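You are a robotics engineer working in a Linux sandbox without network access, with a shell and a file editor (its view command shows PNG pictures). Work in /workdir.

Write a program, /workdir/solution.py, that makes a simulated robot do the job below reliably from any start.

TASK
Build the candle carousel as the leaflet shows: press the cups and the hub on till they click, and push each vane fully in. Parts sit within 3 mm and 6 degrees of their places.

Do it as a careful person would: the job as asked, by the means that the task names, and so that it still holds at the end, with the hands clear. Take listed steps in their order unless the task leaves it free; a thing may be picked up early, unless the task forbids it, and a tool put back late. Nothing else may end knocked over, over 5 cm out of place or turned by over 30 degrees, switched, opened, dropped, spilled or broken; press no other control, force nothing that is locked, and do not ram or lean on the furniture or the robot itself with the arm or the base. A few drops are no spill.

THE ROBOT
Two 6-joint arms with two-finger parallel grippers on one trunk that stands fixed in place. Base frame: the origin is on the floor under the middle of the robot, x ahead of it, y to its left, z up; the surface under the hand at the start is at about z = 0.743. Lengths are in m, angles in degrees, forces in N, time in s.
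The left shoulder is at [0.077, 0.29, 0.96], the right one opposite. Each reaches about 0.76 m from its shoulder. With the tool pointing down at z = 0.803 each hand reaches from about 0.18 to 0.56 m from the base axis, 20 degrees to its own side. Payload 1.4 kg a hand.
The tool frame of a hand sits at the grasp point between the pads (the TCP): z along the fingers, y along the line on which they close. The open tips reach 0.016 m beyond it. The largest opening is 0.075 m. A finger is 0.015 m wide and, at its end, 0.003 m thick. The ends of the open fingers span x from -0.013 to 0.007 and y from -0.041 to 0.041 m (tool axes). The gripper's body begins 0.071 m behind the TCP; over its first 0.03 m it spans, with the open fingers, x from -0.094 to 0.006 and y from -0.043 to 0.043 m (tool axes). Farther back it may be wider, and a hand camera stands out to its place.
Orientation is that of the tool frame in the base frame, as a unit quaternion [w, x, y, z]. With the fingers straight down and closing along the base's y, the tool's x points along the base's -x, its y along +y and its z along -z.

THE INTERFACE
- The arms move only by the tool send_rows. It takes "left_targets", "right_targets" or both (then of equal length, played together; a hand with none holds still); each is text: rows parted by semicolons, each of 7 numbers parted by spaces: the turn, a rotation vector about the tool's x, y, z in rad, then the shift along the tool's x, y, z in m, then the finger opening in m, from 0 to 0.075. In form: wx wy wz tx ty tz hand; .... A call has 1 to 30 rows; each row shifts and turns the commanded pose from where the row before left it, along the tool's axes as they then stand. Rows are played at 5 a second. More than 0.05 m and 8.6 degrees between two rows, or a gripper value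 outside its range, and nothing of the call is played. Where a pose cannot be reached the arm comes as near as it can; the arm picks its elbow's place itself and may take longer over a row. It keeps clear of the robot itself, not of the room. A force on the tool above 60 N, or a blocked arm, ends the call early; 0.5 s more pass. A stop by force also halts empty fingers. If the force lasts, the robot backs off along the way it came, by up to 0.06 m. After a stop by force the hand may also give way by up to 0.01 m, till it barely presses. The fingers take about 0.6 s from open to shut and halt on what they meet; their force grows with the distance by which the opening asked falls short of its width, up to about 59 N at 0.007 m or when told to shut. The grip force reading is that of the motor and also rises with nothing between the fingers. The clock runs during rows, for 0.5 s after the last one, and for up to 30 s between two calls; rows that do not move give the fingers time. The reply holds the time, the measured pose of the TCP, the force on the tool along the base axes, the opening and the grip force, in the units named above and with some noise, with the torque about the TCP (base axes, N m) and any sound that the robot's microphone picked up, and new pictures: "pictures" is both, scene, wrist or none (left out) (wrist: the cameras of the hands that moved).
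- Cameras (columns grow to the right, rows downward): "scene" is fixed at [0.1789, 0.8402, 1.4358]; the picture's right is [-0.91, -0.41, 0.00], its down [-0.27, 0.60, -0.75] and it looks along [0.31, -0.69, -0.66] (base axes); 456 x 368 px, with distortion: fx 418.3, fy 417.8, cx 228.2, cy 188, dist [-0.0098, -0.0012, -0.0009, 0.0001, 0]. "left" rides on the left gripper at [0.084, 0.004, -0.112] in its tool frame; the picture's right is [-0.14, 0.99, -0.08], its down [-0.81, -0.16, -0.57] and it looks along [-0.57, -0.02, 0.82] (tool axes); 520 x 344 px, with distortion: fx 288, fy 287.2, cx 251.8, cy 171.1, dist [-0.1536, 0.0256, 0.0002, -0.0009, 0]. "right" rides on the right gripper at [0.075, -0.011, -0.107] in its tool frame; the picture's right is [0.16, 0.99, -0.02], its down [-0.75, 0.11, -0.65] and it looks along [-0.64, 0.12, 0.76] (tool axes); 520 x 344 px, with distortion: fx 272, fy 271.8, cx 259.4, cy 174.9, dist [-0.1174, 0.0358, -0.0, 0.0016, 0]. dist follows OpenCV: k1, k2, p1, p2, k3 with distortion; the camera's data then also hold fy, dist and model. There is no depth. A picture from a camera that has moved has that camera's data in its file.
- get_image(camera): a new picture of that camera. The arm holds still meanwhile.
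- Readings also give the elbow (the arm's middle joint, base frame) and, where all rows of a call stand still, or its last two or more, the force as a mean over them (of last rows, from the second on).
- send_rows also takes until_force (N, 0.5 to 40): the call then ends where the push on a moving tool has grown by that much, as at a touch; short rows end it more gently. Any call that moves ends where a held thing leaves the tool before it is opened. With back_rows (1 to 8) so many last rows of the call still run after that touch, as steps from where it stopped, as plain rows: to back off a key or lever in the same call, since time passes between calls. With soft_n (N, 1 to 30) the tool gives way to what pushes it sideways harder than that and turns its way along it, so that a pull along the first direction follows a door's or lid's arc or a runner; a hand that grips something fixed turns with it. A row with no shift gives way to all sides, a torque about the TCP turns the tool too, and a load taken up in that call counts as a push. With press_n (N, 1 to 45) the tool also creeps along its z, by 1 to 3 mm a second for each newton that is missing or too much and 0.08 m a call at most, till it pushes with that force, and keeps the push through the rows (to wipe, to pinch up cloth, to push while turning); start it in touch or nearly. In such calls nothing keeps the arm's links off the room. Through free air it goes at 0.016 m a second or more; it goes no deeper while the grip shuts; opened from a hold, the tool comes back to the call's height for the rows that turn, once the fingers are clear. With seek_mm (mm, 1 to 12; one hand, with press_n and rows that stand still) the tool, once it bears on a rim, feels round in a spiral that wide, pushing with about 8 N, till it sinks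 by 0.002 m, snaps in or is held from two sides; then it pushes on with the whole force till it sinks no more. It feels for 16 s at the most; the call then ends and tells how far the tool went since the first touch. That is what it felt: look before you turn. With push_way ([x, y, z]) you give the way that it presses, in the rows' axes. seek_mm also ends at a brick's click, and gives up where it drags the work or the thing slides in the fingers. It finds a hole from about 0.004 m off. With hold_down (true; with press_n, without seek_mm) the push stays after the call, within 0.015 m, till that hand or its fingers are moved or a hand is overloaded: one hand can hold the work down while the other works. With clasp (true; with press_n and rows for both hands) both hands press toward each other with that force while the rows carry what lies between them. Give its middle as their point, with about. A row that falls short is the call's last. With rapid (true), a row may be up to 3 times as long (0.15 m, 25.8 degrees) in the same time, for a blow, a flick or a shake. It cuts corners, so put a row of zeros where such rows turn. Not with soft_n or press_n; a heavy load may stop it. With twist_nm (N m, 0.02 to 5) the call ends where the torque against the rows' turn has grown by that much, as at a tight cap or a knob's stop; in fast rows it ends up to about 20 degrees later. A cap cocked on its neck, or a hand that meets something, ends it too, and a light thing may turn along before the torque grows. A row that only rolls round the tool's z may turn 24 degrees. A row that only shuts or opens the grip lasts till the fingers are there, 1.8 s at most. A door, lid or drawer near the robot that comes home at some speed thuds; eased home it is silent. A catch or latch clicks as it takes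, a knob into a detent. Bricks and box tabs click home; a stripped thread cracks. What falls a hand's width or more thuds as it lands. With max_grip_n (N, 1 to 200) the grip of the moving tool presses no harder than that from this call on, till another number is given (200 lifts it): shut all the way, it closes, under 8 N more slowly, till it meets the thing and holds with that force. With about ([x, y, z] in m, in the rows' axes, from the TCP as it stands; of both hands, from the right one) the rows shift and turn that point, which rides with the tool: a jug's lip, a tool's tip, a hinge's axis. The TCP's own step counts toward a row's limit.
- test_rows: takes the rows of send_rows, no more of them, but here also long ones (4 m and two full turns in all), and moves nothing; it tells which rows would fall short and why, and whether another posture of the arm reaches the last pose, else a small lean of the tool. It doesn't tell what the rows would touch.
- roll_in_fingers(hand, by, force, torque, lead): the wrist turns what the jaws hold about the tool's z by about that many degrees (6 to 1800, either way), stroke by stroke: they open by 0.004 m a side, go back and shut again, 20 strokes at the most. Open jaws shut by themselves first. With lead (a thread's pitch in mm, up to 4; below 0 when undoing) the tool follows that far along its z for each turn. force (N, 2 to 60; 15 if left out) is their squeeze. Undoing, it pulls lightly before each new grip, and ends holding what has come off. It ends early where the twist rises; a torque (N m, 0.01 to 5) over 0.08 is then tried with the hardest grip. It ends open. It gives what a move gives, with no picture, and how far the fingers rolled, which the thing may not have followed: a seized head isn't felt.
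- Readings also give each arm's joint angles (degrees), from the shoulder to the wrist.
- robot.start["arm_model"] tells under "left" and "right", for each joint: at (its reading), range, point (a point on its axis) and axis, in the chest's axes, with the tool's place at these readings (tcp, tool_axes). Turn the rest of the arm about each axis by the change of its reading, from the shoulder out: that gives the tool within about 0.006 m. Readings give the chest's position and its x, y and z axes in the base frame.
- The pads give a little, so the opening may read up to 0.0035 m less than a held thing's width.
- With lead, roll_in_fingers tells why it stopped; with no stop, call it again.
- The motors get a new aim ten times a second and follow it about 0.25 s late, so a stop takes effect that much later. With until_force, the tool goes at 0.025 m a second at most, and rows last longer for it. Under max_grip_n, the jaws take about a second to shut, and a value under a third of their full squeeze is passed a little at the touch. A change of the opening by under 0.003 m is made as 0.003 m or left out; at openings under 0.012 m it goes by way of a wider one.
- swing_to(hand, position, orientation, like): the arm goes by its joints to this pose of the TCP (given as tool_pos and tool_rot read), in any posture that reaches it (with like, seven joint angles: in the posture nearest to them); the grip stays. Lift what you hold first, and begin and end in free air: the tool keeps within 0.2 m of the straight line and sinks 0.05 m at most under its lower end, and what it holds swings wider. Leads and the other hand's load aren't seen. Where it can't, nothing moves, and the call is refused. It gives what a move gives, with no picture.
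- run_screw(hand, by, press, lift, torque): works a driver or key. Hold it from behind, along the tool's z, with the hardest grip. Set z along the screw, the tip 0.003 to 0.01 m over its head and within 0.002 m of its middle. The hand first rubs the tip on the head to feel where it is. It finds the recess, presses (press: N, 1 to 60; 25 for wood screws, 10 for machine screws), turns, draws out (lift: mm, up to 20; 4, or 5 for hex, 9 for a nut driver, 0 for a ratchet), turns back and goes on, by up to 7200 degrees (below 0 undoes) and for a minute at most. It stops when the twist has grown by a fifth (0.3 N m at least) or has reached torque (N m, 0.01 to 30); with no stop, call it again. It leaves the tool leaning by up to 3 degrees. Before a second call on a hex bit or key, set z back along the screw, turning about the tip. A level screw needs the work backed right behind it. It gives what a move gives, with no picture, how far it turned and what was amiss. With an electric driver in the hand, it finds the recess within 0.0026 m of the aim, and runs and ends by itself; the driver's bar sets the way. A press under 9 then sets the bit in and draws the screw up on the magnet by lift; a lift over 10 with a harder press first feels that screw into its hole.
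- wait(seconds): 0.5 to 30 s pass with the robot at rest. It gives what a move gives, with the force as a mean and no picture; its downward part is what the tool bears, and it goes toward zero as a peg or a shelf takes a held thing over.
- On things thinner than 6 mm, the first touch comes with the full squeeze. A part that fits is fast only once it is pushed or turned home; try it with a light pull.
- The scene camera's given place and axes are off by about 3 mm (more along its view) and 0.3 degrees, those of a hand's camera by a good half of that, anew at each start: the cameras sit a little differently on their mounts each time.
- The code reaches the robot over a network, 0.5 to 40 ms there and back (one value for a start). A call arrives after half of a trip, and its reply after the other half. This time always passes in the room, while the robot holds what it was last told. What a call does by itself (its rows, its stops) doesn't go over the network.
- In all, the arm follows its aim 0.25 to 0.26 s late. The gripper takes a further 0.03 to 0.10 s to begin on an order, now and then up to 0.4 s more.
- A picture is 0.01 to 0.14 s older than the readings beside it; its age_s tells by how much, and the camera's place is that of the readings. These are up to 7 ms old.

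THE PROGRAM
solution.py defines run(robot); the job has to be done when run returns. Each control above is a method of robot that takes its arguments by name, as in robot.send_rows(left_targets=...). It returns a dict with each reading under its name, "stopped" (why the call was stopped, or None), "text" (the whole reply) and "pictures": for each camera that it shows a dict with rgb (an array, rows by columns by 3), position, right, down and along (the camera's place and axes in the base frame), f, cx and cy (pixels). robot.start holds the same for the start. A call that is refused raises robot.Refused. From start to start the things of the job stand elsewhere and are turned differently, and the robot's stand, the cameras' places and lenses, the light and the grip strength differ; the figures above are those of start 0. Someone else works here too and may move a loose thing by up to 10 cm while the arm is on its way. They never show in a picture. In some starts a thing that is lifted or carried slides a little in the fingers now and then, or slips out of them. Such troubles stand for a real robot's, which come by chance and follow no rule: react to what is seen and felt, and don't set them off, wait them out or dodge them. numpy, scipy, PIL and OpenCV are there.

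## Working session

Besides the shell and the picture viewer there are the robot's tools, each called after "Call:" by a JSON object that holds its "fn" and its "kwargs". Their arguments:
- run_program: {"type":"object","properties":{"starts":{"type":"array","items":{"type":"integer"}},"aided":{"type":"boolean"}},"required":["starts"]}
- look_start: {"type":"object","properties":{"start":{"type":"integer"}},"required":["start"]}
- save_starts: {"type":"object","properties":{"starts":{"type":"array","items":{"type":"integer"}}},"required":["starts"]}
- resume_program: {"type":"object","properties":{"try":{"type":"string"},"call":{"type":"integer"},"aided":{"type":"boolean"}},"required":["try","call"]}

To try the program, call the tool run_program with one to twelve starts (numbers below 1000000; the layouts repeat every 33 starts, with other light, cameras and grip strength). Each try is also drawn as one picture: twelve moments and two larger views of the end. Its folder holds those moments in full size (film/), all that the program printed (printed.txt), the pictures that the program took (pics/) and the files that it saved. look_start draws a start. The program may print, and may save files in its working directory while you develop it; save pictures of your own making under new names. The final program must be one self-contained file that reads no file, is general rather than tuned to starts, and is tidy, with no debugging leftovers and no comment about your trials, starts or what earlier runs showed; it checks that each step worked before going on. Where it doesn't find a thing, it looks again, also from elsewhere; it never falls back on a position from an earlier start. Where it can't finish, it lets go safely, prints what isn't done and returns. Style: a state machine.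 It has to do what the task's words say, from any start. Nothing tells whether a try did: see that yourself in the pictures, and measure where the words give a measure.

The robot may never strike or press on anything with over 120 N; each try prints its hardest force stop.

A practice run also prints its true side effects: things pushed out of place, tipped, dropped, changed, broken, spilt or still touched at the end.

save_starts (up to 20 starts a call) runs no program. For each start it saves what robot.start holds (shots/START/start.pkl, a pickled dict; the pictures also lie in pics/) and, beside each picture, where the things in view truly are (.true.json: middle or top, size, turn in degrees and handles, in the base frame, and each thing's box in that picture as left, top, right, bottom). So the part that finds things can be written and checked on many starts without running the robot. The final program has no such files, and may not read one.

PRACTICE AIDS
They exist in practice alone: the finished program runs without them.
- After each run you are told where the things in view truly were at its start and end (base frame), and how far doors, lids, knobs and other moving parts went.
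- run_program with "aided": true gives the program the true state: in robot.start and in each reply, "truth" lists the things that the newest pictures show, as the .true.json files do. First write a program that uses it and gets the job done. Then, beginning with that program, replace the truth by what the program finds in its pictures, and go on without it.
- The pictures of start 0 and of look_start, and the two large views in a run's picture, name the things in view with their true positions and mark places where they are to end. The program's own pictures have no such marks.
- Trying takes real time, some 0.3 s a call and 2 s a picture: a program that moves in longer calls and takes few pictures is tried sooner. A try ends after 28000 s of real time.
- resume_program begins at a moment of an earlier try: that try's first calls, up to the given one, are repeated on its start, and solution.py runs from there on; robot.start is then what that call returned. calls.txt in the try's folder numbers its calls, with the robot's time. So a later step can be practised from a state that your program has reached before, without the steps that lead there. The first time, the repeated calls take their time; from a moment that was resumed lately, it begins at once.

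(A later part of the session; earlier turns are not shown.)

```bash
cd /workdir; ls tmp | grep src_; ls runs | tail -4; cat src/g_bench.py
```

```text
src_044
src_048
src_053
src_054
src_058
src_063
src_066
src_067
src_068
src_073
src_old
071_start245
072_start14
072_start212
072_start245


# ---------------------------------------------------------------------------
# The bench: what is known of the scene, and moving and looking in it.
# ---------------------------------------------------------------------------

REST = np.array([20, -12, 10, 65, 0, 0]) * DEG
TOUR = np.array([(-30, -25, 35, 40, -10, 30), (-35, 5, 5, 70, -5, -10), (-45, 25, -5, 65, 10, 20), (-50, 30, -20, 76, 35, -70),
                 (-35, 5, 20, 65, 20, -70), (-30, -15, 20, 70, 25, -70), (0, -20, 30, 70, -35, -75), (0, 5, 0, 70, -10, 10),
                 (-5, 0, 20, 75, 30, 35), (10, -20, 15, 75, 0, 55), (25, -20, 30, 65, -20, 75), (50, 10, 0, 70, -35, 50),
                 (40, 0, 5, 76, -25, -15), (30, -10, 45, 20, 10, -45)]) * DEG
GAZE = unit(np.array([-0.33, 0, 0.94]))
USUAL_TABLE = 0.743
TRAVEL_HEIGHT = 0.11


def mirrored(arm, posture):
    return posture * np.where(np.array(JOINT_AXES) == 1, 1, SIDES[arm.side])


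def grid(low, high, step):
    return combinations(*(np.arange(a, b + step / 2, step) for a, b in zip(low, high))).T


class Bench:
    def __init__(self, robot):
        self.arms = []
        self.arms += [Arm(robot, side, self.arms) for side in SIDES]
        self.foot, self.parts, self.clutter = None, [], np.zeros((1, 3))
        self.table, self.scale = USUAL_TABLE, None
        self.unseen_height, self.daring = 0.09, 0.0
        self.borders, self.rails, self.creeps = None, None, [[], [], []]
        self.random = np.random.default_rng(0)

    def all(self, kind):
        return [part for part in self.parts if part.kind == kind]

    def loose(self, *kinds):
        return [part for part in self.parts if part.kind in kinds and not part.seat]

    def astray(self):
        return [part for part in self.parts if part.missed > 1]

    def besides(self, part):
        return [thing for thing in self.parts + self.arms if thing is not part]

    def free_seats(self, kind):
        return [seat for part in self.foot.family() for seat in part.seats if seat.kind == kind and not seat.part]

    def undone(self):
        """How many parts of each kind are still to be fitted, in the leaflet's order."""
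        counts = {kind: fitting.count - len(self.all(kind)) + len(self.loose(kind)) for kind, fitting in FITTINGS.items()}
        return {kind: count for kind, count in counts.items() if count}

    def next_kind(self):
        return next(iter(self.undone()), None)

    def resting(self, without=()):
        return [part for part in self.parts if part not in without and all(part is not arm.held for arm in self.arms)]

    def points(self, without=()):
        return np.concatenate([self.clutter] + [part.skin() for part in self.resting(without)])

    def inside(self, places):
        """How far the places lie within the patch of table over which the kit was spread."""
        return -(places[..., :2] @ self.borders[:, :2].T + self.borders[:, 2]).max(-1)

    def space(self, arm, without=(), alone=False):
        return Space(arm, self.table + self.unseen_height - 3 * MM, self.table + TRAVEL_HEIGHT, self.resting(without),
                     self.clutter, [mirrored(arm.other, REST)] if alone else [arm.other.posture, *arm.other.claims], self.daring)

    def dare(self, plan, *arguments):
        """What the plan gives with the least daring that gives anything."""
        for self.daring in (0.0, 2 * MM, 4.5 * MM):
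            result = plan(*arguments)
            if result:
                return result
        self.daring = 0.0
        return None

    def go(self, arm, posture):
        arm.trim = np.zeros(6)
        arm.follow(self.space(arm).route(arm.posture, posture))

    def move(self, arm, goal):
        if not arm.reaches(goal, 0):
            raise Setback("a pose is out of reach")
        self.go(arm, arm.calibration.posture(goal)[0])

    def rise(self, arm, height):
        arm.glide(self.space(arm).above(arm.tool, height))

    def rest(self, arm):
        if abs(arm.posture - mirrored(arm, REST)).max() > 3 * DEG:
            self.go(arm, mirrored(arm, REST))

    def showing(self, part, views):
        """Those of the views in which the part should be well seen."""
        return [view for view in views if length(part.middle() - view.eye) < 0.6 and len(outline_of(part, view, self.besides(part))[0]) >= 25]

    def likeness(self, part, views):
        return likeness(part.kind, part.pose, part.scale, views, self.besides(part))

    def look(self, arm):
        """A view from where the arm is. Counts for each loose part how many views in a row have failed to show it."""
        view = arm.look()
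        for part in self.resting():
            if not part.seat and self.showing(part, [view]):
                part.missed = part.missed + 1 if self.likeness(part, [view]) < 0.25 else 0
        return view

    def viewpoints(self, arm, points, shunned, distance, slope):
        """Poses of the hand for seeing the points across the shunned directions, the best first."""
        target = points.mean(0)
        yaws, pitches, extras = combinations(np.arange(-90, 91, 15) * DEG, np.arange(0, 61, 10) * DEG, (0, 0.04, 0.09, 0.16, 0.25, 0.36))
        poses = hand_pose(target, arm.bearing(target) + yaws, pitches) @ pose(-arm.lens - np.outer(distance + extras, GAZE))
        sights = poses[:, :3, :3] @ GAZE
        costs = 4 * extras + 0.6 * abs(np.arcsin(-sights[:, 2]) - slope) + 0.05 * abs(yaws)
        costs += np.max([(sights @ way) ** 2 for way in shunned] or [0], 0)
        space, queue = self.space(arm), sorted((costs[number], number, False) for number in np.flatnonzero(arm.reaches(poses, 4 * DEG)))
        while queue:
            cost, number, checked = heapq.heappop(queue)
            if checked:
                yield poses[number]
            elif space.gap(poses[number]) > 20 * MM:
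                hidden = [thing.hides(points, carry(poses[number], arm.lens)) for thing in self.parts + [arm.other]]
                heapq.heappush(queue, (cost + 2 * np.any(hidden, 0).mean(), number, True))

    def look_at(self, arm, points, apart_from=(), distance=0.25, slope=50 * DEG, across=()):
        """A list with a view of the points from another side than the given views, or an empty one if the arm can get none."""
        points = np.atleast_2d(points)
        shunned = [*across, *(unit(points.mean(0) - view.eye) for view in apart_from)]
        for at in itertools.islice(self.viewpoints(arm, points, shunned, distance, slope), 0, 30, 10):
            try:
                self.move(arm, at)
            except NoWay:
                continue
            return [self.look(arm)]
        return []

    def tour(self, wander):
        """Views of the whole table from many postures of both arms."""
        views = []
        for arm in self.arms:
            self.rest(arm.other)
            arm.spread()
            for posture in TOUR[::int(SIDES[arm.side])]:
                posture = mirrored(arm, posture) + wander * self.random.uniform(-1, 1, 6) * (1, 0, 0, 0.5, 1, 2)
                if not self.parts or self.space(arm).gaps([posture])[0] > 20 * MM:
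                    self.go(arm, posture)
                    views.append(arm.look())
        return views

    def get_bearings(self, overview):
        """Calibrate the arms, find the foot, which tells the table's height and the kit's size, and then the other parts."""
        marks, misfit = calibrate(overview.views, [arm.calibration for arm in self.arms])
        for self.foot in find_standing("foot", 1, overview, self.table, None, []) if misfit < 2 else ():
            self.parts, self.table, self.scale = [self.foot], self.foot.place[2], self.foot.scale
            for kind in ("spindle", "candle", "fir", "hub", "vane", "cup"):
                floor = self.table + RAIL_HEIGHT * self.scale * (kind == "vane")
                self.parts += find_standing(kind, FITTINGS[kind].count, overview, floor, self.scale, self.parts)
            self.map_surroundings(marks)

    def find_foot(self, overview):
        """Find the foot again, with all that it carries, if it has been moved. Tells whether its place is known."""
        if self.foot in self.astray():
            for found in find_standing("foot", 1, overview, self.table, self.scale, self.resting(self.foot.family())):
                self.foot.pose, self.foot.missed = nudged(self.foot.pose, found.place - self.foot.place), 0
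                for part in self.foot.family():
                    follow_turn(part, nearest_views(overview.views, part.place, 4), self.parts)
        return self.foot not in self.astray()

    def nearest_arms(self, place):
        return sorted(self.arms, key=lambda arm: length(place - shoulder(arm.side)) + bool(arm.held))

    def look_around(self, arm, place, distance, slopes):
        views = []
        self.rest(arm.other)
        arm.spread()
        for slope in slopes:
            views += self.look_at(arm, place, views, distance, slope * DEG)
        return views

    def trace(self, kind, overview):
        """Add a part that has strayed, if the overview and then closer looks show one. Tells whether they did."""
        scene = self.table, self.scale, self.resting(), self.free_seats(kind)
        for guess in find_strayed(kind, overview, *scene)[:2]:
            place = guess.middle()
            views = self.look_around(self.nearest_arms(place)[0], place, 0.2, (65, 40, 40)) + nearest_views(overview.views, place, 3)
            for part in find_strayed(kind, Overview(views, place[:2] - 0.13, place[:2] + 0.13), *scene):
                self.parts.append(part)
                self.note_seat(part, views)
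                return True
        return False

    def note_seat(self, part, views):
        """Count a part as fitted if the views show it in a seat."""
        for seat in self.free_seats(part.kind):
            if length(part.place - seat.pose[:3, 3]) < 25 * MM and not FITTINGS[part.kind].clicks:
                fit({seat.base: freedoms((4, 4, 1), (0, 0, 3))}, views, self.besides(seat.base))
                if length(part.place - seat.pose[:3, 3]) < (14 if part.kind == "vane" else 5) * MM:
                    part.seat, seat.part = seat, part
                    return

    def map_surroundings(self, marks):
        """Note the patch of table in use, the vanes' ribbed rest, and the marks seen on other things."""
        kit = np.concatenate([part.skin()[::3] for part in self.parts])
        self.borders = ConvexHull(kit[:, :2]).equations
        marks = marks[(marks[:, 2] > self.table) & (cKDTree(kit[:, :2]).query(marks[:, :2])[0] > 20 * MM)]
        marks = marks[(cKDTree(marks).query(marks, 3)[0][:, 2] < 40 * MM) & (self.inside(marks) < 0) & (marks[:, 0] > 0.2)]
        clouds = [self.clutter, marks]
        vanes = self.all("vane")
        if vanes:
            frame = pose(self.table * EZ, EZ * heading(np.mean([vane.pose[:3, 0] for vane in vanes], 0)))
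            tabs = carry(inverse(frame), [vane.place for vane in vanes])[:, :2]
            low, high = tabs.min(0) - (0.01, 0.04), tabs.max(0) + (0.1 * self.scale + 0.015, 0.04)
            ribs = itertools.product(np.add.outer(tabs[:, 0], RAILS * self.scale).ravel(), np.arange(low[1], high[1], 3 * MM))
            clouds += [carry(frame, grid([*low, MM], [*high, MM], 10 * MM)), carry(frame, [(x, y, RAIL_HEIGHT - 4 * MM) for x, y in ribs])]
            self.rails = frame, tabs[:, 1].min(), tabs[:, 1].max()
        self.clutter = np.concatenate(clouds)

    def confirm(self, part, views, doubt):
        """Refine the part's pose, and make sure that the newest view shows it there."""
        tilt, small = 2 * (tilt_of(part.pose) > 10 * DEG), part.kind in ("cup", "candle", "fir")
        fit({part: freedoms((doubt, doubt, 1.5), (tilt, tilt, max(tilt, 0.7 * doubt * (not small))), 0.025 * small)}, views, self.besides(part))
        part.scale = self.scale
        newest = self.showing(part, views)[-1:]
        if newest and self.likeness(part, newest) < 0.33:
            self.miss(part)
        self.check()

    def track(self, part, views):
        """Confirm the part. If the newest view plainly shows it a little way off, the older views are dropped."""
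        trial = Part(part.kind, part.pose, part.scale)
        if not part.seat and self.showing(part, views[-1:]) and self.likeness(part, views[-1:]) < 0.45:
            if fit({trial: freedoms((9, 9, 1))}, views[-1:], self.besides(part))[0] > 0.6 and length(trial.place - part.place) > 8 * MM:
                part.pose, part.missed = trial.pose, 0
                del views[:-1]
        self.confirm(part, views, 3)

    def measure_fan(self, hub):
        """Find where the hub and its vanes are, and note how far each vane has crept since it was last seen or pushed."""
        before = {vane: creep_of(vane) for vane in hub.riders()}
        views = []
        for arm in self.arms:
            views += self.look_around(arm, hub.place - 0.03 * EZ, 0.3, (35, 70))
            views += self.look_at(arm, hub.place + ring(arm.bearing(hub.place), 0.08))
        follow_turn(hub, views, self.parts)
        for vane in hub.riders():
            if follow_creep(vane, views, self.parts) < 0.3:
                self.unseat(vane)
        ways = {vane: freedoms((2, 1, 1), (1, 1, 1), axes=vane.pose[:3, :3]) for vane in hub.riders()}
        fit({hub: freedoms((2, 2, 1.5), (0.5, 0.5, 1)), **ways}, views, self.parts)
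        for vane in ways:
            self.creeps_like(vane).append(min(creep_of(vane) - before[vane], 6 * MM))

    def creeps_like(self, vane):
        """The creeps noted for this vane's slot and for the opposite one, which holds alike."""
        return self.creeps[vane.seat.base.seats.index(vane.seat) % 3]

    def looseness(self, vane):
        """How far one touch of the fan is likely to shake this vane outward."""
        return max(sum(self.creeps_like(vane)) + MM, 0) / (len(self.creeps_like(vane)) + 0.5)

    def miss(self, part):
        (self.foot if part.seat else part).missed = 2

    def unseat(self, part):
        part.seat.part = part.seat = None
        self.miss(part)

    def check(self):
        for part in self.astray():
            raise Setback(f"a {part.kind} is not where it was")
```

```bash
cd /workdir; (cat src/*.py dev/hook.py dev/x13.py; echo; echo "MOST_JOBS = 8") > solution.py; python -m py_compile solution.py && tail -12 solution.py
```

```text
    survey = b.survey
    def first(): b.survey = survey; return b.choose
    b.survey = first; return b

def run(robot):
    b = Builder(robot); B = b.bench; P = b.planner
    far = lambda: [p for p in B.loose('fir', 'candle') if min(length((p.place - shoulder(s))[:2]) for s in SIDES) > 0.7 or p.fallen]
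    B.undone = lambda: {p.kind: 1 for p in far()}
    P.options = lambda kind, parts: [(1, lambda: cheapest(P.fetch(far(), B.nearest_arms(far()[0].place)[0])))]
    b.audit = b.finish; b.run()

MOST_JOBS = 8
```

Call:
{"fn": "run_program", "kwargs": {"starts": [14,245], "aided": true}}

```text
start 14: the program ran to its end; ended at 487 s after 319 calls; force stops 0; side effects: none; picture: runs/073_start14/film.png
truly, at the start (base frame, m): carousel foot middle [0.604, -0.062, 0.786], turned -77.0 degrees; carousel spindle middle [0.691, -0.323, 0.852], turned -147.0 degrees; little fir middle [0.759, -0.059, 0.78], turned -105.0 degrees; little fir middle [0.616, -0.21, 0.78], turned -113.0 degrees; little fir middle [0.434, 0.397, 0.78], turned -129.0 degrees; red candle middle [0.398, 0.35, 0.783], turned 94.0 degrees; red candle middle [0.523, -0.27, 0.783], turned -116.0 degrees; red candle middle [0.485, 0.434, 0.783], turned -20.0 degrees; red candle middle [0.501, -0.238, 0.783], turned 39.0 degrees; fan vane middle [0.512, 0.335, 0.765], turned -87.0 degrees; fan vane middle [0.579, 0.339, 0.765], turned -87.0 degrees; fan vane middle [0.646, 0.343, 0.765], turned -87.0 degrees; fan vane middle [0.519, 0.205, 0.765], turned -87.0 degrees; fan vane middle [0.586, 0.209, 0.765], turned -87.0 degrees; fan vane middle [0.653, 0.213, 0.765], turned -87.0 degrees; candle cup middle [0.394, -0.168, 0.763], turned 135.0 degrees
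truly, at the end (base frame, m): carousel foot middle [0.423, -0.084, 0.786], turned -59.0 degrees; carousel spindle middle [0.691, -0.323, 0.852], turned -147.0 degrees; little fir middle [0.779, -0.106, 0.76], turned 45.0 degrees; little fir middle [0.616, -0.21, 0.78], turned -113.0 degrees; little fir middle [0.434, 0.397, 0.78], turned -129.0 degrees; red candle middle [0.398, 0.35, 0.783], turned 94.0 degrees; red candle middle [0.523, -0.27, 0.783], turned -116.0 degrees; red candle middle [0.485, 0.434, 0.783], turned -20.0 degrees; red candle middle [0.501, -0.238, 0.783], turned 39.0 degrees; fan vane middle [0.512, 0.335, 0.765], turned -87.0 degrees; fan vane middle [0.579, 0.339, 0.765], turned -87.0 degrees; fan vane middle [0.646, 0.343, 0.765], turned -87.0 degrees; fan vane middle [0.519, 0.205, 0.765], turned -87.0 degrees; fan vane middle [0.586, 0.209, 0.765], turned -87.0 degrees; fan vane middle [0.653, 0.213, 0.765], turned -87.0 degrees; candle cup middle [0.529, -0.361, 0.763], turned 117.0 degrees
Setback in 'grasp': the fingers closed to 0 mm, which does not suit the fir
Setback in 'grasp': the fingers closed to 0 mm, which does not suit the fir
Setback in 'approach': the hand does not get to the fir
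Setback in 'choose': no way to fit a fir
Setback in 'choose': no way to fit a fir
Not done: 1 x fir not fitted.

start 245: the program ran to its end; ended at 420 s after 302 calls; force stops 0; side effects: none; picture: runs/073_start245/film.png
truly, at the start (base frame, m): carousel foot middle [0.604, -0.062, 0.786], turned -77.0 degrees; carousel spindle middle [0.691, -0.323, 0.852], turned -147.0 degrees; little fir middle [0.759, -0.059, 0.78], turned -105.0 degrees; little fir middle [0.616, -0.21, 0.78], turned -113.0 degrees; little fir middle [0.434, 0.397, 0.78], turned -129.0 degrees; red candle middle [0.398, 0.349, 0.783], turned 94.0 degrees; red candle middle [0.523, -0.27, 0.783], turned -116.0 degrees; red candle middle [0.485, 0.433, 0.783], turned -20.0 degrees; red candle middle [0.501, -0.238, 0.783], turned 39.0 degrees; fan vane middle [0.512, 0.335, 0.765], turned -87.0 degrees; fan vane middle [0.579, 0.339, 0.765], turned -87.0 degrees; fan vane middle [0.646, 0.343, 0.765], turned -87.0 degrees; fan vane middle [0.519, 0.205, 0.765], turned -87.0 degrees; fan vane middle [0.586, 0.209, 0.765], turned -87.0 degrees; fan vane middle [0.654, 0.213, 0.765], turned -87.0 degrees; candle cup middle [0.394, -0.168, 0.763], turned 135.0 degrees
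truly, at the end (base frame, m): carousel foot middle [0.425, -0.084, 0.786], turned -59.0 degrees; carousel spindle middle [0.691, -0.323, 0.852], turned -147.0 degrees; little fir middle [0.616, -0.21, 0.78], turned -113.0 degrees; little fir middle [0.434, 0.397, 0.78], turned -129.0 degrees; red candle middle [0.398, 0.349, 0.783], turned 94.0 degrees; red candle middle [0.523, -0.27, 0.783], turned -116.0 degrees; red candle middle [0.485, 0.433, 0.783], turned -20.0 degrees; red candle middle [0.501, -0.238, 0.783], turned 39.0 degrees; fan vane middle [0.512, 0.335, 0.765], turned -87.0 degrees; fan vane middle [0.579, 0.339, 0.765], turned -87.0 degrees; fan vane middle [0.646, 0.343, 0.765], turned -87.0 degrees; fan vane middle [0.519, 0.205, 0.765], turned -87.0 degrees; fan vane middle [0.586, 0.209, 0.765], turned -87.0 degrees; fan vane middle [0.654, 0.213, 0.765], turned -87.0 degrees; candle cup middle [0.529, -0.36, 0.763], turned 118.0 degrees; candle cup middle [0.46, -0.432, 0.763], turned 89.0 degrees
Setback in 'grasp': stopped in row 3 (right hand): the held thing left the tool; the commanded pose is now the measured one
Setback in 'approach': a fir is not where it was
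Setback in 'approach': the hand does not get to the fir
Not done: 1 x fir not fitted.
```

```bash
cd /workdir; for s in 14 245; do echo == $s; grep -v "fit find_st\|fit likeness" runs/073_start$s/dev.txt | cut -c1-200 | tail -62; done
```

```text
== 14
  grasp t169 c129 width 22.5 of 23.2
  lift t172 c131 
      fit check_hold [38] cup 0.70 [ 1.6  0.7 -0.6] [ 0.4 -1.1  0.2]
      fit check_hold [38] cup 0.69 [ 1.8  0.8 -0.7] [ 0.4 -1.2  0.2]
      fit check_hold [38] cup 0.69 [-3.4 -0.6 -1.5] [-3.1 12.3  0.2]
      fit check_hold [38] cup 0.69 [ 7.1  2.1 -1.3] [  4.  -14.6   0.2]
      fit check_hold [38] cup 0.45 [-2.1 -0.2  1.5] [ 2.7 -9.5  0.4]
      fit check_hold [38] cup 0.27 [  7.9   1.9 -10.3] [-2.1 -3.7  1.2]
  carry t178 c134 hold [-1.2  0.6  1.6] [-0.5 -1.2 -0.2]
      fit check_hold [39] cup 0.71 [-0.9  0.1  0.6] [0.8 0.8 0.5]
      fit check_hold [39] cup 0.70 [-1.   0.1  0.6] [0.8 0.8 0.5]
      fit check_hold [39] cup 0.70 [-6.4  0.8 -0.5] [ 2.6 14.6  0.4]
      fit check_hold [39] cup 0.71 [ 4.7 -0.7  0.3] [ -1.  -13.    0.5]
      fit check_hold [39] cup 0.40 [-4.2  0.   2.2] [-2.7 -9.8 -1. ]
      fit check_hold [39] cup 0.71 [10.1 -1.5 -1.5] [ -2.9 -26.4   0.5]
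  set_down t181 c138 
  release t186 c141 
      turn cup -0.0
      fit confirm [40, 41] cup 0.65 [0.1 0.1 1.5] [ 0.  0. -0.]
  review t194 c146 
choose t194 c146 JOB slide right foot [606.4 -61.7 749.5] -> [430.  -80.  749.5] turn 18 pitch 37 cost 0.1
      fit confirm [42] foot 0.77 [-2.4  0.6  0.8] [ 0.   0.  -0.1]
      fit confirm [42, 43] foot 0.77 [ 0.  -0.   0.1] [0.  0.  0.1]
      fit confirm [42, 43, 44] foot 0.79 [-0.   0.  -0.3] [0. 0. 0.]
  approach t207 c157 miss [ 0.1 -0.7 -0.7]
  grasp t209 c158 width 5.4 of 5.5
  slide t226 c171 
  release t230 c174 
      turn foot -0.0
      fit confirm [45, 46] foot 0.78 [ 1.2  1.2 -0.3] [ 0.  0. -0.]
  review t239 c179 
choose t239 c179 JOB carry right fir [760.3 -58.9 751.7] -> [ 450.  -500.   749.5] pitch 67 cost 5.4
      fit confirm [47] fir 0.73 [-0.2  1.8 -0. ] [ 0.  0. -0.]
      fit confirm [47, 48] fir 0.75 [-0.5 -0.5  0.5] [ 0.  0. -0.]
      fit confirm [47, 48, 49] fir 0.75 [-0.3 -0.1  0.2] [ 0.  0. -0.]
  approach t253 c191 miss [-0.5  0.4  0.2]
## Setback in 'grasp': the fingers closed to 0 mm, which does not suit the fir
  recover t260 c195 
  search t286 c215 parts 20
choose t286 c215 JOB carry right fir [757.8 -45.  751.8] -> [ 540.  -450.   749.5] pitch 67 cost 5.8
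      fit confirm [56] fir 0.75 [0.8 1.2 0.3] [0. 0. 0.]
      fit confirm [56, 57] fir 0.78 [-0.2 -0.5  0.2] [0. 0. 0.]
      fit confirm [56, 57, 58] fir 0.76 [-0.7 -0.4 -0.1] [0. 0. 0.]
  approach t302 c226 miss [0.1 0.3 0.2]
## Setback in 'grasp': the fingers closed to 0 mm, which does not suit the fir
  recover t309 c230 
  search t335 c250 parts 20
choose t335 c250 JOB carry right fir [776.3 -76.5 771.6] -> [ 598.2 -378.4  769.3] pitch 71 cost 5.6
      fit confirm [65] fir 0.53 [-0.6 -0.4  0.3] [ 1.4 -0.5  1.7]
      fit confirm [65, 66] fir 0.63 [ 2.7 -0.  -1.5] [-1.1  0.3 -0.5]
      fit confirm [65, 66, 67] fir 0.65 [ 0.1  0.  -0.2] [0.2 0.7 0.4]
## Setback in 'approach': the hand does not get to the fir
  recover t366 c269 
## Setback in 'choose': no way to fit a fir
  recover t369 c271 
  search t419 c294 parts 20
## Setback in 'choose': no way to fit a fir
  recover t429 c296 
  search t473 c318 parts 20
choose t473 c318 
  finish t487 c319 
## Not done: 1 x fir not fitted.
== 245
choose t265 c195 JOB carry right fir [760.2 -56.5 751.7] -> [ 450.  -500.   748.4] pitch 67 cost 5.5
      fit confirm [50] fir 0.09 [ 1.1 -6.5 -1.3] [ 0.  0. -0.]
## Setback in 'approach': a fir is not where it was
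  recover t272 c201 
  search t296 c221 parts 20
choose t296 c221 JOB carry right fir [722.4 -41.5 769. ] -> [ 598.2 -378.3  768.2] pitch 51 cost 2.3
      fit confirm [57] fir 0.72 [-0.   0.5  0.1] [-0.2 -0.4  0.1]
      fit confirm [57, 58] fir 0.65 [ 0.2  0.1 -0. ] [-0.5  0.5 -0.2]
      fit confirm [57, 58, 59] fir 0.63 [ 0.4 -0.1 -0.5] [-0.6  1.4  0.1]
## Setback in 'approach': the hand does not get to the fir
  recover t324 c240 
choose t324 c240 JOB carry right fir [723.  -41.  768.5] -> [ 598.2 -378.3  768.2] pitch 52 cost 3.9
      fit confirm [60] fir 0.70 [-0.4 -0.5  0.4] [ 0.6 -1.3 -0.1]
      fit confirm [60, 61] fir 0.66 [-0.3 -0.1  0.3] [-0.3  0.  -0.2]
      fit confirm [60, 61, 62] fir 0.62 [-0.3  0.1 -0.4] [-1.1  1.   0.2]
  approach t339 c253 miss [ 0.6  0.8 -0.5]
  grasp t341 c254 width 27.4 of 29.3
  lift t345 c256 
      fit check_hold [63] fir 0.66 [0.4 1.4 1.1] [ 0.6 -1.4 -0.1]
      fit check_hold [63] fir 0.67 [0.6 1.5 1.2] [ 0.7 -1.4 -0.1]
      fit check_hold [63] fir 0.37 [4.3 3.  0.3] [-1.1  2.9 -0.6]
      fit check_hold [63] fir 0.42 [-6.3 -0.8 -4.2] [-5.9 14.3  2.9]
      fit check_hold [63] fir 0.35 [ 6.6  4.7 -1.1] [-4.8 10.6  0.8]
      fit check_hold [63] fir 0.44 [-16.6  -6.2  -0.5] [-0.3  1.9  2.2]
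  carry t350 c259 hold [-0.9  0.5  0.7] [ 0.1 -1.5 -0. ]
      fit check_hold [64] fir 0.60 [-0.3 -0.3  0.4] [ 0.1 -0.  -0. ]
      fit check_hold [64] fir 0.60 [-0.4 -0.4  0.5] [ 0.   0.  -0.1]
      fit check_hold [64] fir 0.58 [ 1.4  1.3 -3. ] [-12.2   5.5  -3.5]
      fit check_hold [64] fir 0.57 [-1.7 -1.2  4.3] [12.1 -5.5  3.2]
      fit check_hold [64] fir 0.33 [ 3.5  6.  -3. ] [-14.8   7.   -4.3]
      fit check_hold [64] fir 0.42 [-3.9 -8.  -0.7] [-2.8  1.6  0.7]
  set_down t355 c264 
  release t360 c267 
      fit confirm [65, 66] fir 0.74 [-5.2 -0.1  1.6] [-0.2 -1.   2.9]
  review t368 c272 
choose t368 c272 JOB carry right fir [ 593.  -378.5  769.8] -> [488.1  99.9 768.2] pitch 52 cost 2.7
      fit confirm [67] fir 0.73 [0.1 0.6 0.1] [ 0.8 -0.3  0.7]
      fit confirm [67, 68] fir 0.68 [ 0.2  0.1 -0.4] [-1.   0.7 -0.1]
      fit confirm [67, 68, 69] fir 0.62 [ 0.3  0.3 -0.6] [-1.8  0.7 -0.5]
  approach t387 c282 miss [-0.8  0.4 -0.4]
  grasp t389 c283 width 27.8 of 29.3
  lift t392 c285 
      fit check_hold [70] fir 0.62 [ 0.8  1.8 -0.2] [ 1.4 -0.8  0.4]
      fit check_hold [70] fir 0.63 [ 1.   2.2 -0.2] [ 1.6 -0.7  0.5]
      fit check_hold [70] fir 0.63 [ 2.   3.  -3.1] [-11.1   4.2  -3.1]
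      fit check_hold [70] fir 0.47 [-0.4  0.9  2.1] [11.3 -4.7  3.8]
      fit check_hold [70] fir 0.37 [ 3.7  5.7 -4.1] [-19.    7.7  -5.9]
      fit check_hold [70] fir 0.41 [-1.5 -5.8 -3.5] [-5.3  2.2  0.1]
  carry t397 c288 hold [-0.7  0.8  1.6] [ 0.  -1.6 -0.1]
      fit check_hold [71] fir 0.58 [-0.4  0.4  0.5] [ 0.3  0.  -0.1]
      fit check_hold [71] fir 0.59 [-0.4  0.5  0.5] [ 0.3  0.  -0.1]
      fit check_hold [71] fir 0.49 [-0.7  2.5 -2.6] [-11.2  -5.7  -3.1]
      fit check_hold [71] fir 0.55 [-0.4 -0.9  3.7] [11.1  5.8  2.8]
      fit check_hold [71] fir 0.40 [-1.5  5.5 -4.7] [-21.  -10.5  -5.9]
      fit check_hold [71] fir 0.34 [ 3.6 -6.1 -2.1] [-6.4 -3.2 -0.9]
  set_down t402 c293 
  release t407 c296 
      fit confirm [72, 73] fir 0.74 [-0.1 -2.1  1.1] [ 0.2 -0.8  0.6]
  review t414 c301 
choose t414 c301 
  finish t420 c302 
## Not done: 1 x fir not fitted.
```

View /workdir/runs/073_start245/film.png

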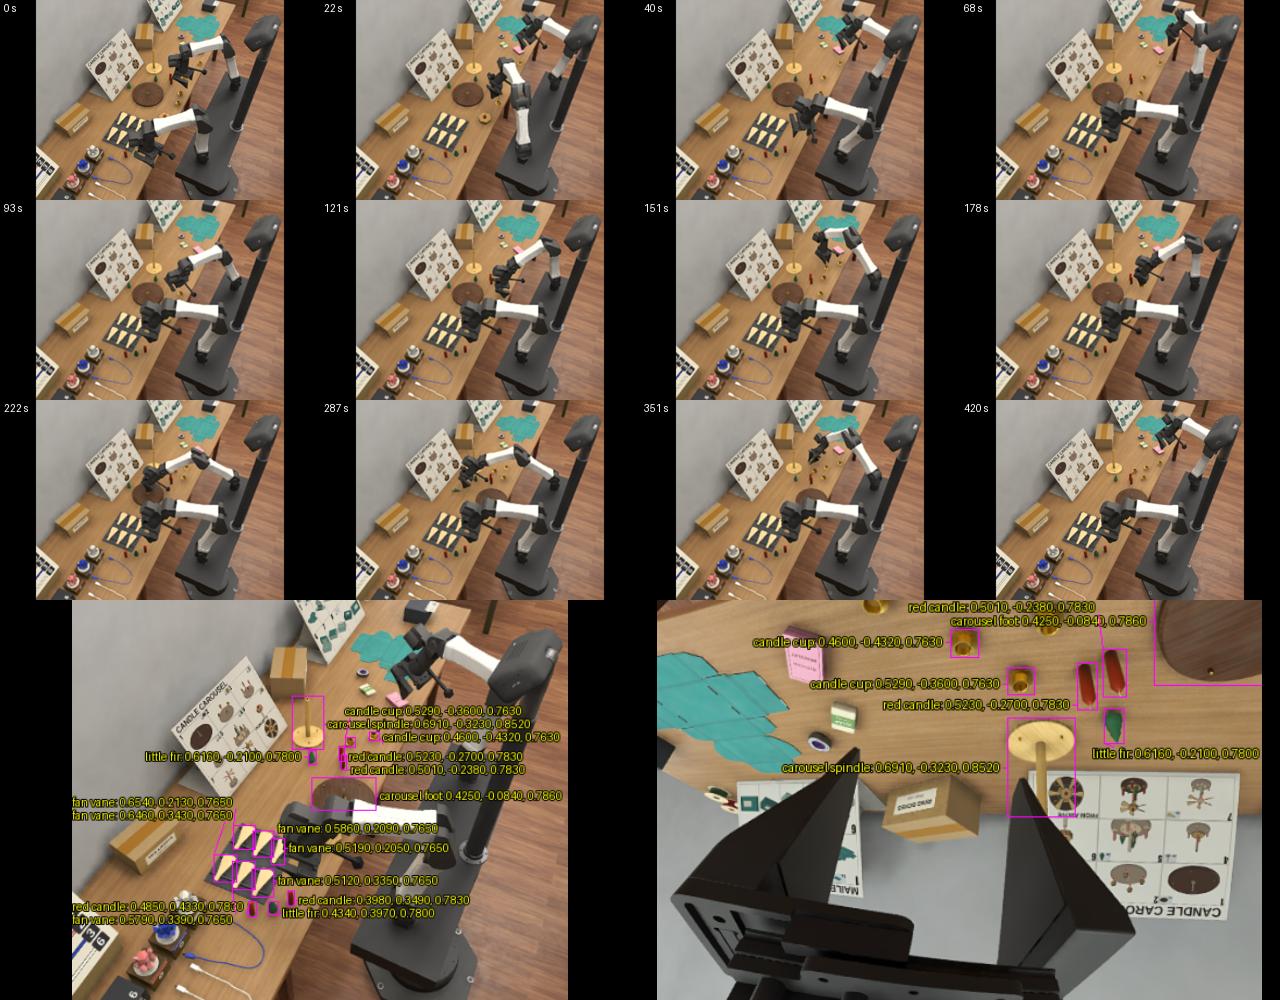

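```bash
cd /workdir; sed -n '228,242p' runs/073_start245/calls.txt | cut -c1-330; echo; sed -n '258,271p' runs/073_start14/calls.txt | cut -c1-330; cat src/d_arm.py
```

```text
228 313.8 s send_rows
229 314.5 s send_rows
230 314.6 s get_image
231 315.6 s send_rows
232 316.3 s send_rows
233 317.1 s send_rows
234 317.8 s send_rows
235 318.5 s send_rows
236 319.3 s send_rows
237 320.0 s send_rows
238 320.8 s swing_to
239 321.5 s swing_to
240 323.6 s send_rows
241 329.6 s send_rows
242 330.3 s send_rows

258 356.8 s send_rows
259 356.8 s get_image
260 358.0 s send_rows
261 358.7 s send_rows
262 359.4 s send_rows
263 360.3 s send_rows
264 361.1 s send_rows
265 361.8 s send_rows
266 362.5 s send_rows
267 363.2 s swing_to
268 364.0 s swing_to
269 366.1 s send_rows
270 367.9 s swing_to
271 368.6 s swing_to


# ---------------------------------------------------------------------------
# Driving the arms. Poses are true ones; only an arm's aim and read_tool are in the motors' terms.
# ---------------------------------------------------------------------------

STIFFNESS = np.array([80, 80, 80, 10, 10, 10])
FRICTION_LAG = np.array([0.15, 0.31, 0.16, 0.16, 0.19, 0.16]) * DEG
GIVE = 0.22 * MM
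WIDE_OPEN = 0.075
FULL_SQUEEZE, TAPER_SQUEEZE, LIGHT_SQUEEZE = 200, 15, 5
PINCH = np.array([3, 0, 14]) * MM
HAND_PIECES = [Piece(corners / MM) for corners in (FINGER_TIP, FINGER_ROOT, PALM)]
ROOT_SKIN = HAND_PIECES[1].skin(9 * MM)
FINGER_SKIN = np.r_[FINGER_TIP, HAND_PIECES[0].skin(5 * MM), ROOT_SKIN]
LINK_BALLS = [(6, np.mgrid[-86:0:12, -36:37:12, -79:-78].reshape(3, -1).T * MM, 14),
              (6, np.linspace((-44, 0, -105), (-44, 0, -190), 6) * MM, 32), (6, [(-0.08, 0, -0.1)], 20),
              (6, np.array([(78.5, -6, -120), (78.5, 6, -120)]) * MM, 18), (6, np.linspace((-15, 0, -125), (78, 0, -122), 10) * MM, 12),
              (3, np.linspace((74, 0, 45), (74, 0, 80), 3) * MM, 40), (3, np.linspace((0, 0, 0), (50, 0, 50), 3) * MM, 40),
              (2, np.linspace((0, 0, 45), (245, 0, 60), 9) * MM, 40), (1, np.linspace((0, 0, 90), (0, 0, 270), 7) * MM, 40)]


def hand_hides(tool, width, points, eye):
    points, eye = carry(inverse(tool), points), carry(inverse(tool), eye)
    hidden = HAND_PIECES[2].hides(points, eye)
    for piece, way in itertools.product(HAND_PIECES[:2], (1, -1)):
        hidden |= piece.hides(points * (1, way, 1) - EY * width / 2, eye * (1, way, 1) - EY * width / 2)
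    return hidden


def line(start, goal, step):
    count = int(max(length(goal[:3, 3] - start[:3, 3]), 0.15 * length(rotvec_of(goal @ inverse(start)))) / step) + 1
    return np.array([between(start, goal, k / count) for k in range(count + 1)])


def strokes(size, count, turning):
    """Shifts to and fro in the xy plane, which turn by an angle each row and grow to this size."""
    steps = np.arange(count)
    return ring(turning * steps, np.interp(steps, (0, count - 5, count - 1), (0.25, 1, 0)) * size * np.sin(0.8 * steps))


class Setback(Exception):
    """A step did not work; the scene has to be looked at anew."""


class Arm:
    def __init__(self, robot, side, arms):
        self.robot, self.side, self.arms = robot, side, arms
        self.calibration = Calibration(side)
        self.angles, self.play, self.trim = None, np.zeros(6), np.zeros(6)
        self._note(robot.start)
        self.aim, self.adrift, self.opening = self.read_tool, True, WIDE_OPEN
        self.held, self.hold, self.claims = None, None, []
        self.sounds, self.pushing = "", 0.0
        picture = robot.start["pictures"][side]
        self.lens = carry(inverse(self.read_tool), picture["position"])

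    @property
    def other(self):
        return next(arm for arm in self.arms if arm is not self)

    @property
    def tool(self):
        return self.calibration.correction(self.angles, self.play) @ self.read_tool

    @property
    def posture(self):
        return self.calibration.posture(self.tool)[0]

    def bearing(self, place):
        return heading(place - shoulder(self.side))

    def reaches(self, poses, margin=2 * DEG):
        return self.calibration.posture(np.asarray(poses))[1] > margin

    def balls(self, width):
        """Balls that cover the arm: the link, centre and radius of each."""
        groups = [(6, (FINGER_SKIN + EY * width / 2) * (1, way, 1), 0.5) for way in (1, -1)] + LINK_BALLS
        return [np.concatenate(column) for column in zip(*[
            (np.full(len(centres), link), centres, np.full(len(centres), radius * MM)) for link, centres, radius in groups])]

    def balls_at(self, posture):
        links, centres, radii = self.balls(self.width)
        frames = self.calibration.frames(posture)[links]
        return np.einsum("nij,nj->ni", frames[:, :3, :3], centres) + frames[:, :3, 3], radii

    def hides(self, points, eye):
        if length(carry(self.tool, self.lens) - eye) < 0.02:
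            return np.zeros(len(points), bool)
        return hand_hides(self.tool, self.width, points, eye)

    def _note(self, reply):
        w, x, y, z = reply[self.side + "_tool_rot"]
        self.read_tool = pose(reply[self.side + "_tool_pos"], Rotation.from_quat([x, y, z, w]).as_rotvec())
        before, self.angles = self.angles, posture_for(self.side, self.read_tool)[0]
        if before is not None:
            self.play = np.clip(self.play + (self.angles - before) / (0.135 * DEG), -1, 1)
        self.width = reply[self.side + "_gripper_width"]
        self.force = np.array(reply.get(self.side + "_mean force", reply[self.side + "_contact_force"]))

    def _call(self, name, **arguments):
        try:
            reply = getattr(self.robot, name)(**arguments)
        except self.robot.Refused as refusal:
            self.adrift = self.other.adrift = True
            raise Setback(f"{name} was refused: {refusal}") from refusal
        for arm in self.arms:
            arm._note(reply)
            if arm.held:
                arm.held.pose = arm.tool @ arm.hold
        self.sounds += " ".join(str(value) for key, value in reply.items() if key == "heard")
        return reply

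    def relax(self):
        """Aim at the place where the tool is. This makes the aim known again after a stop, unless the robot refuses it."""
        self.aim = self.read_tool
        x, y, z, w = Rotation.from_matrix(self.aim[:3, :3]).as_quat()
        with contextlib.suppress(Setback):
            self._call("swing_to", hand=self.side, position=self.aim[:3, 3].tolist(), orientation=[w, x, y, z])
            self.adrift = False

    def _rows(self, postures):
        if self.adrift:
            self.relax()
        rows = []
        for goal in tool_at(self.side, postures):
            start, step = self.aim, inverse(self.aim) @ goal
            count = int(max(length(step[:3, 3]) / 0.048, length(rotvec_of(step)) / (8.3 * DEG))) + 1
            for k in range(count):
                step = inverse(self.aim) @ between(start, goal, (k + 1) / count)
                row = np.r_[rotvec_of(step), step[:3, 3], self.opening].round(4)
                self.aim = self.aim @ pose(row[3:6], row[:3])
                rows.append(" ".join(f"{value:.4f}" for value in row))
        return rows

    def drive(self, *postures, **options):
        """Play a list of motor postures, one a row. A second list is played by the other arm meanwhile."""
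        self.pushing = 0.0
        rows = {arm.side: arm._rows(each) for arm, each in zip((self, self.other), postures)}
        for first in range(0, len(rows[self.side]), 30):
            reply = self._call("send_rows", **{side + "_targets": "; ".join(rows[side][first:first + 30]) for side in rows}, **options)
            trouble = reply["stopped"] or next((key for key in reply if "out of reach" in key), None)
            if trouble:
                self.adrift = self.other.adrift = True
                raise Setback(trouble)

    def stay(self, rows, **options):
        if self.adrift:
            self.relax()
        self.drive([posture_for(self.side, self.aim)[0]] * rows, **options)

    def leads(self, postures, force=np.zeros(3)):
        """Motor postures for true ones; each joint is led by what its friction and a push with this force take."""
        ways = np.clip(np.diff(postures, axis=0, prepend=[self.posture]) / (0.18 * DEG), -1, 1)
        motors = [self.calibration.motor_angles(posture, way) for posture, way in zip(postures, ways)]
        return motors + FRICTION_LAG * ways + self.trim + self.bend(postures, force)

    def follow(self, postures, force=np.zeros(3)):
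        self.drive(self.leads(postures, force))

    def glide(self, goal, step=12 * MM):
        """Move the tool on a straight line."""
        self.follow(self.calibration.posture(line(self.tool, goal, step)[1:])[0])

    def settle(self, goal, within=1.0 * MM, tries=7):
        """Bring the fingertips, or the end of what they hold, to the goal more closely than friction lets one move do.

        Tells how far from it they stay.
        """
        point = self.hold[:3, 3] if self.held else PINCH
        for attempt in range(tries):
            self.glide(goal)
            miss = length(carry(self.tool, point) - carry(goal, point))
            if miss < within + 0.15 * MM * attempt:
                break
            self.trim = np.clip(self.trim + 0.3 * (self.calibration.posture(goal)[0] - self.posture), -DEG, DEG)
        return miss

    def bend(self, posture, force=-EZ):
        """How far beyond their places the joints must aim for the fingertips to push with this force."""
        frames = link_frames(self.side, posture)
        levers = (frames[..., 6:, :, :] @ pose(PINCH))[..., :3, 3] - frames[..., :6, :3, 3]
        return np.cross(joint_axes(frames), levers) @ force / STIFFNESS

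    def rub(self, at, force, shifts):
        """Keep up a light push while the tool is drawn aside by one shift a row."""
        self.follow(self.calibration.posture(pose(shifts) @ at)[0], force)

    def lasting_push(self, posture):
        """The force with which the arm can go on pushing down without counting as blocked."""
        ahead = inverse(tool_at(self.side, posture)) @ tool_at(self.side, posture + 35 * self.bend(posture))
        angle = Rotation.from_matrix(ahead[..., :3, :3]).magnitude()
        return 35 / np.maximum(length(ahead[..., :3, 3]) / 0.195, angle / (37 * DEG))

    def push(self, at, forces, rocking=0.0):
        """Push down with one force a row, while a torque of the given size circles to work the part in."""
        posture = self.calibration.posture(at)[0]
        torques = ring(0.8 * np.arange(len(forces)), rocking) @ joint_axes(link_frames(self.side, posture)).T
        self.drive(self.calibration.motor_angles(posture, self.play) + np.outer(forces, self.bend(posture)) + torques / STIFFNESS)
        self.pushing = forces[-1]

    def ease(self):
        """Take the load off the tool without moving it."""
        for _ in range(2):
            self.drive([self.angles] * 2)

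    def fingers(self, opening):
        """Open the fingers, and lift the limit on their squeeze, under which they would shut slowly."""
        self.opening = float(np.clip(opening, 0, WIDE_OPEN))
        self.stay(3)
        self.stay(1, max_grip_n=FULL_SQUEEZE)

    def shut(self, squeeze, rows=8):
        self.opening = 0.0
        self.stay(rows, max_grip_n=squeeze)

    def spread(self):
        """Empty fingers open wide with the next move, out of the camera's way."""
        self.opening = self.opening if self.held else WIDE_OPEN

    def look(self):
        self.stay(1)
        return View(self.robot.get_image(camera=self.side)["pictures"][self.side], self)
```

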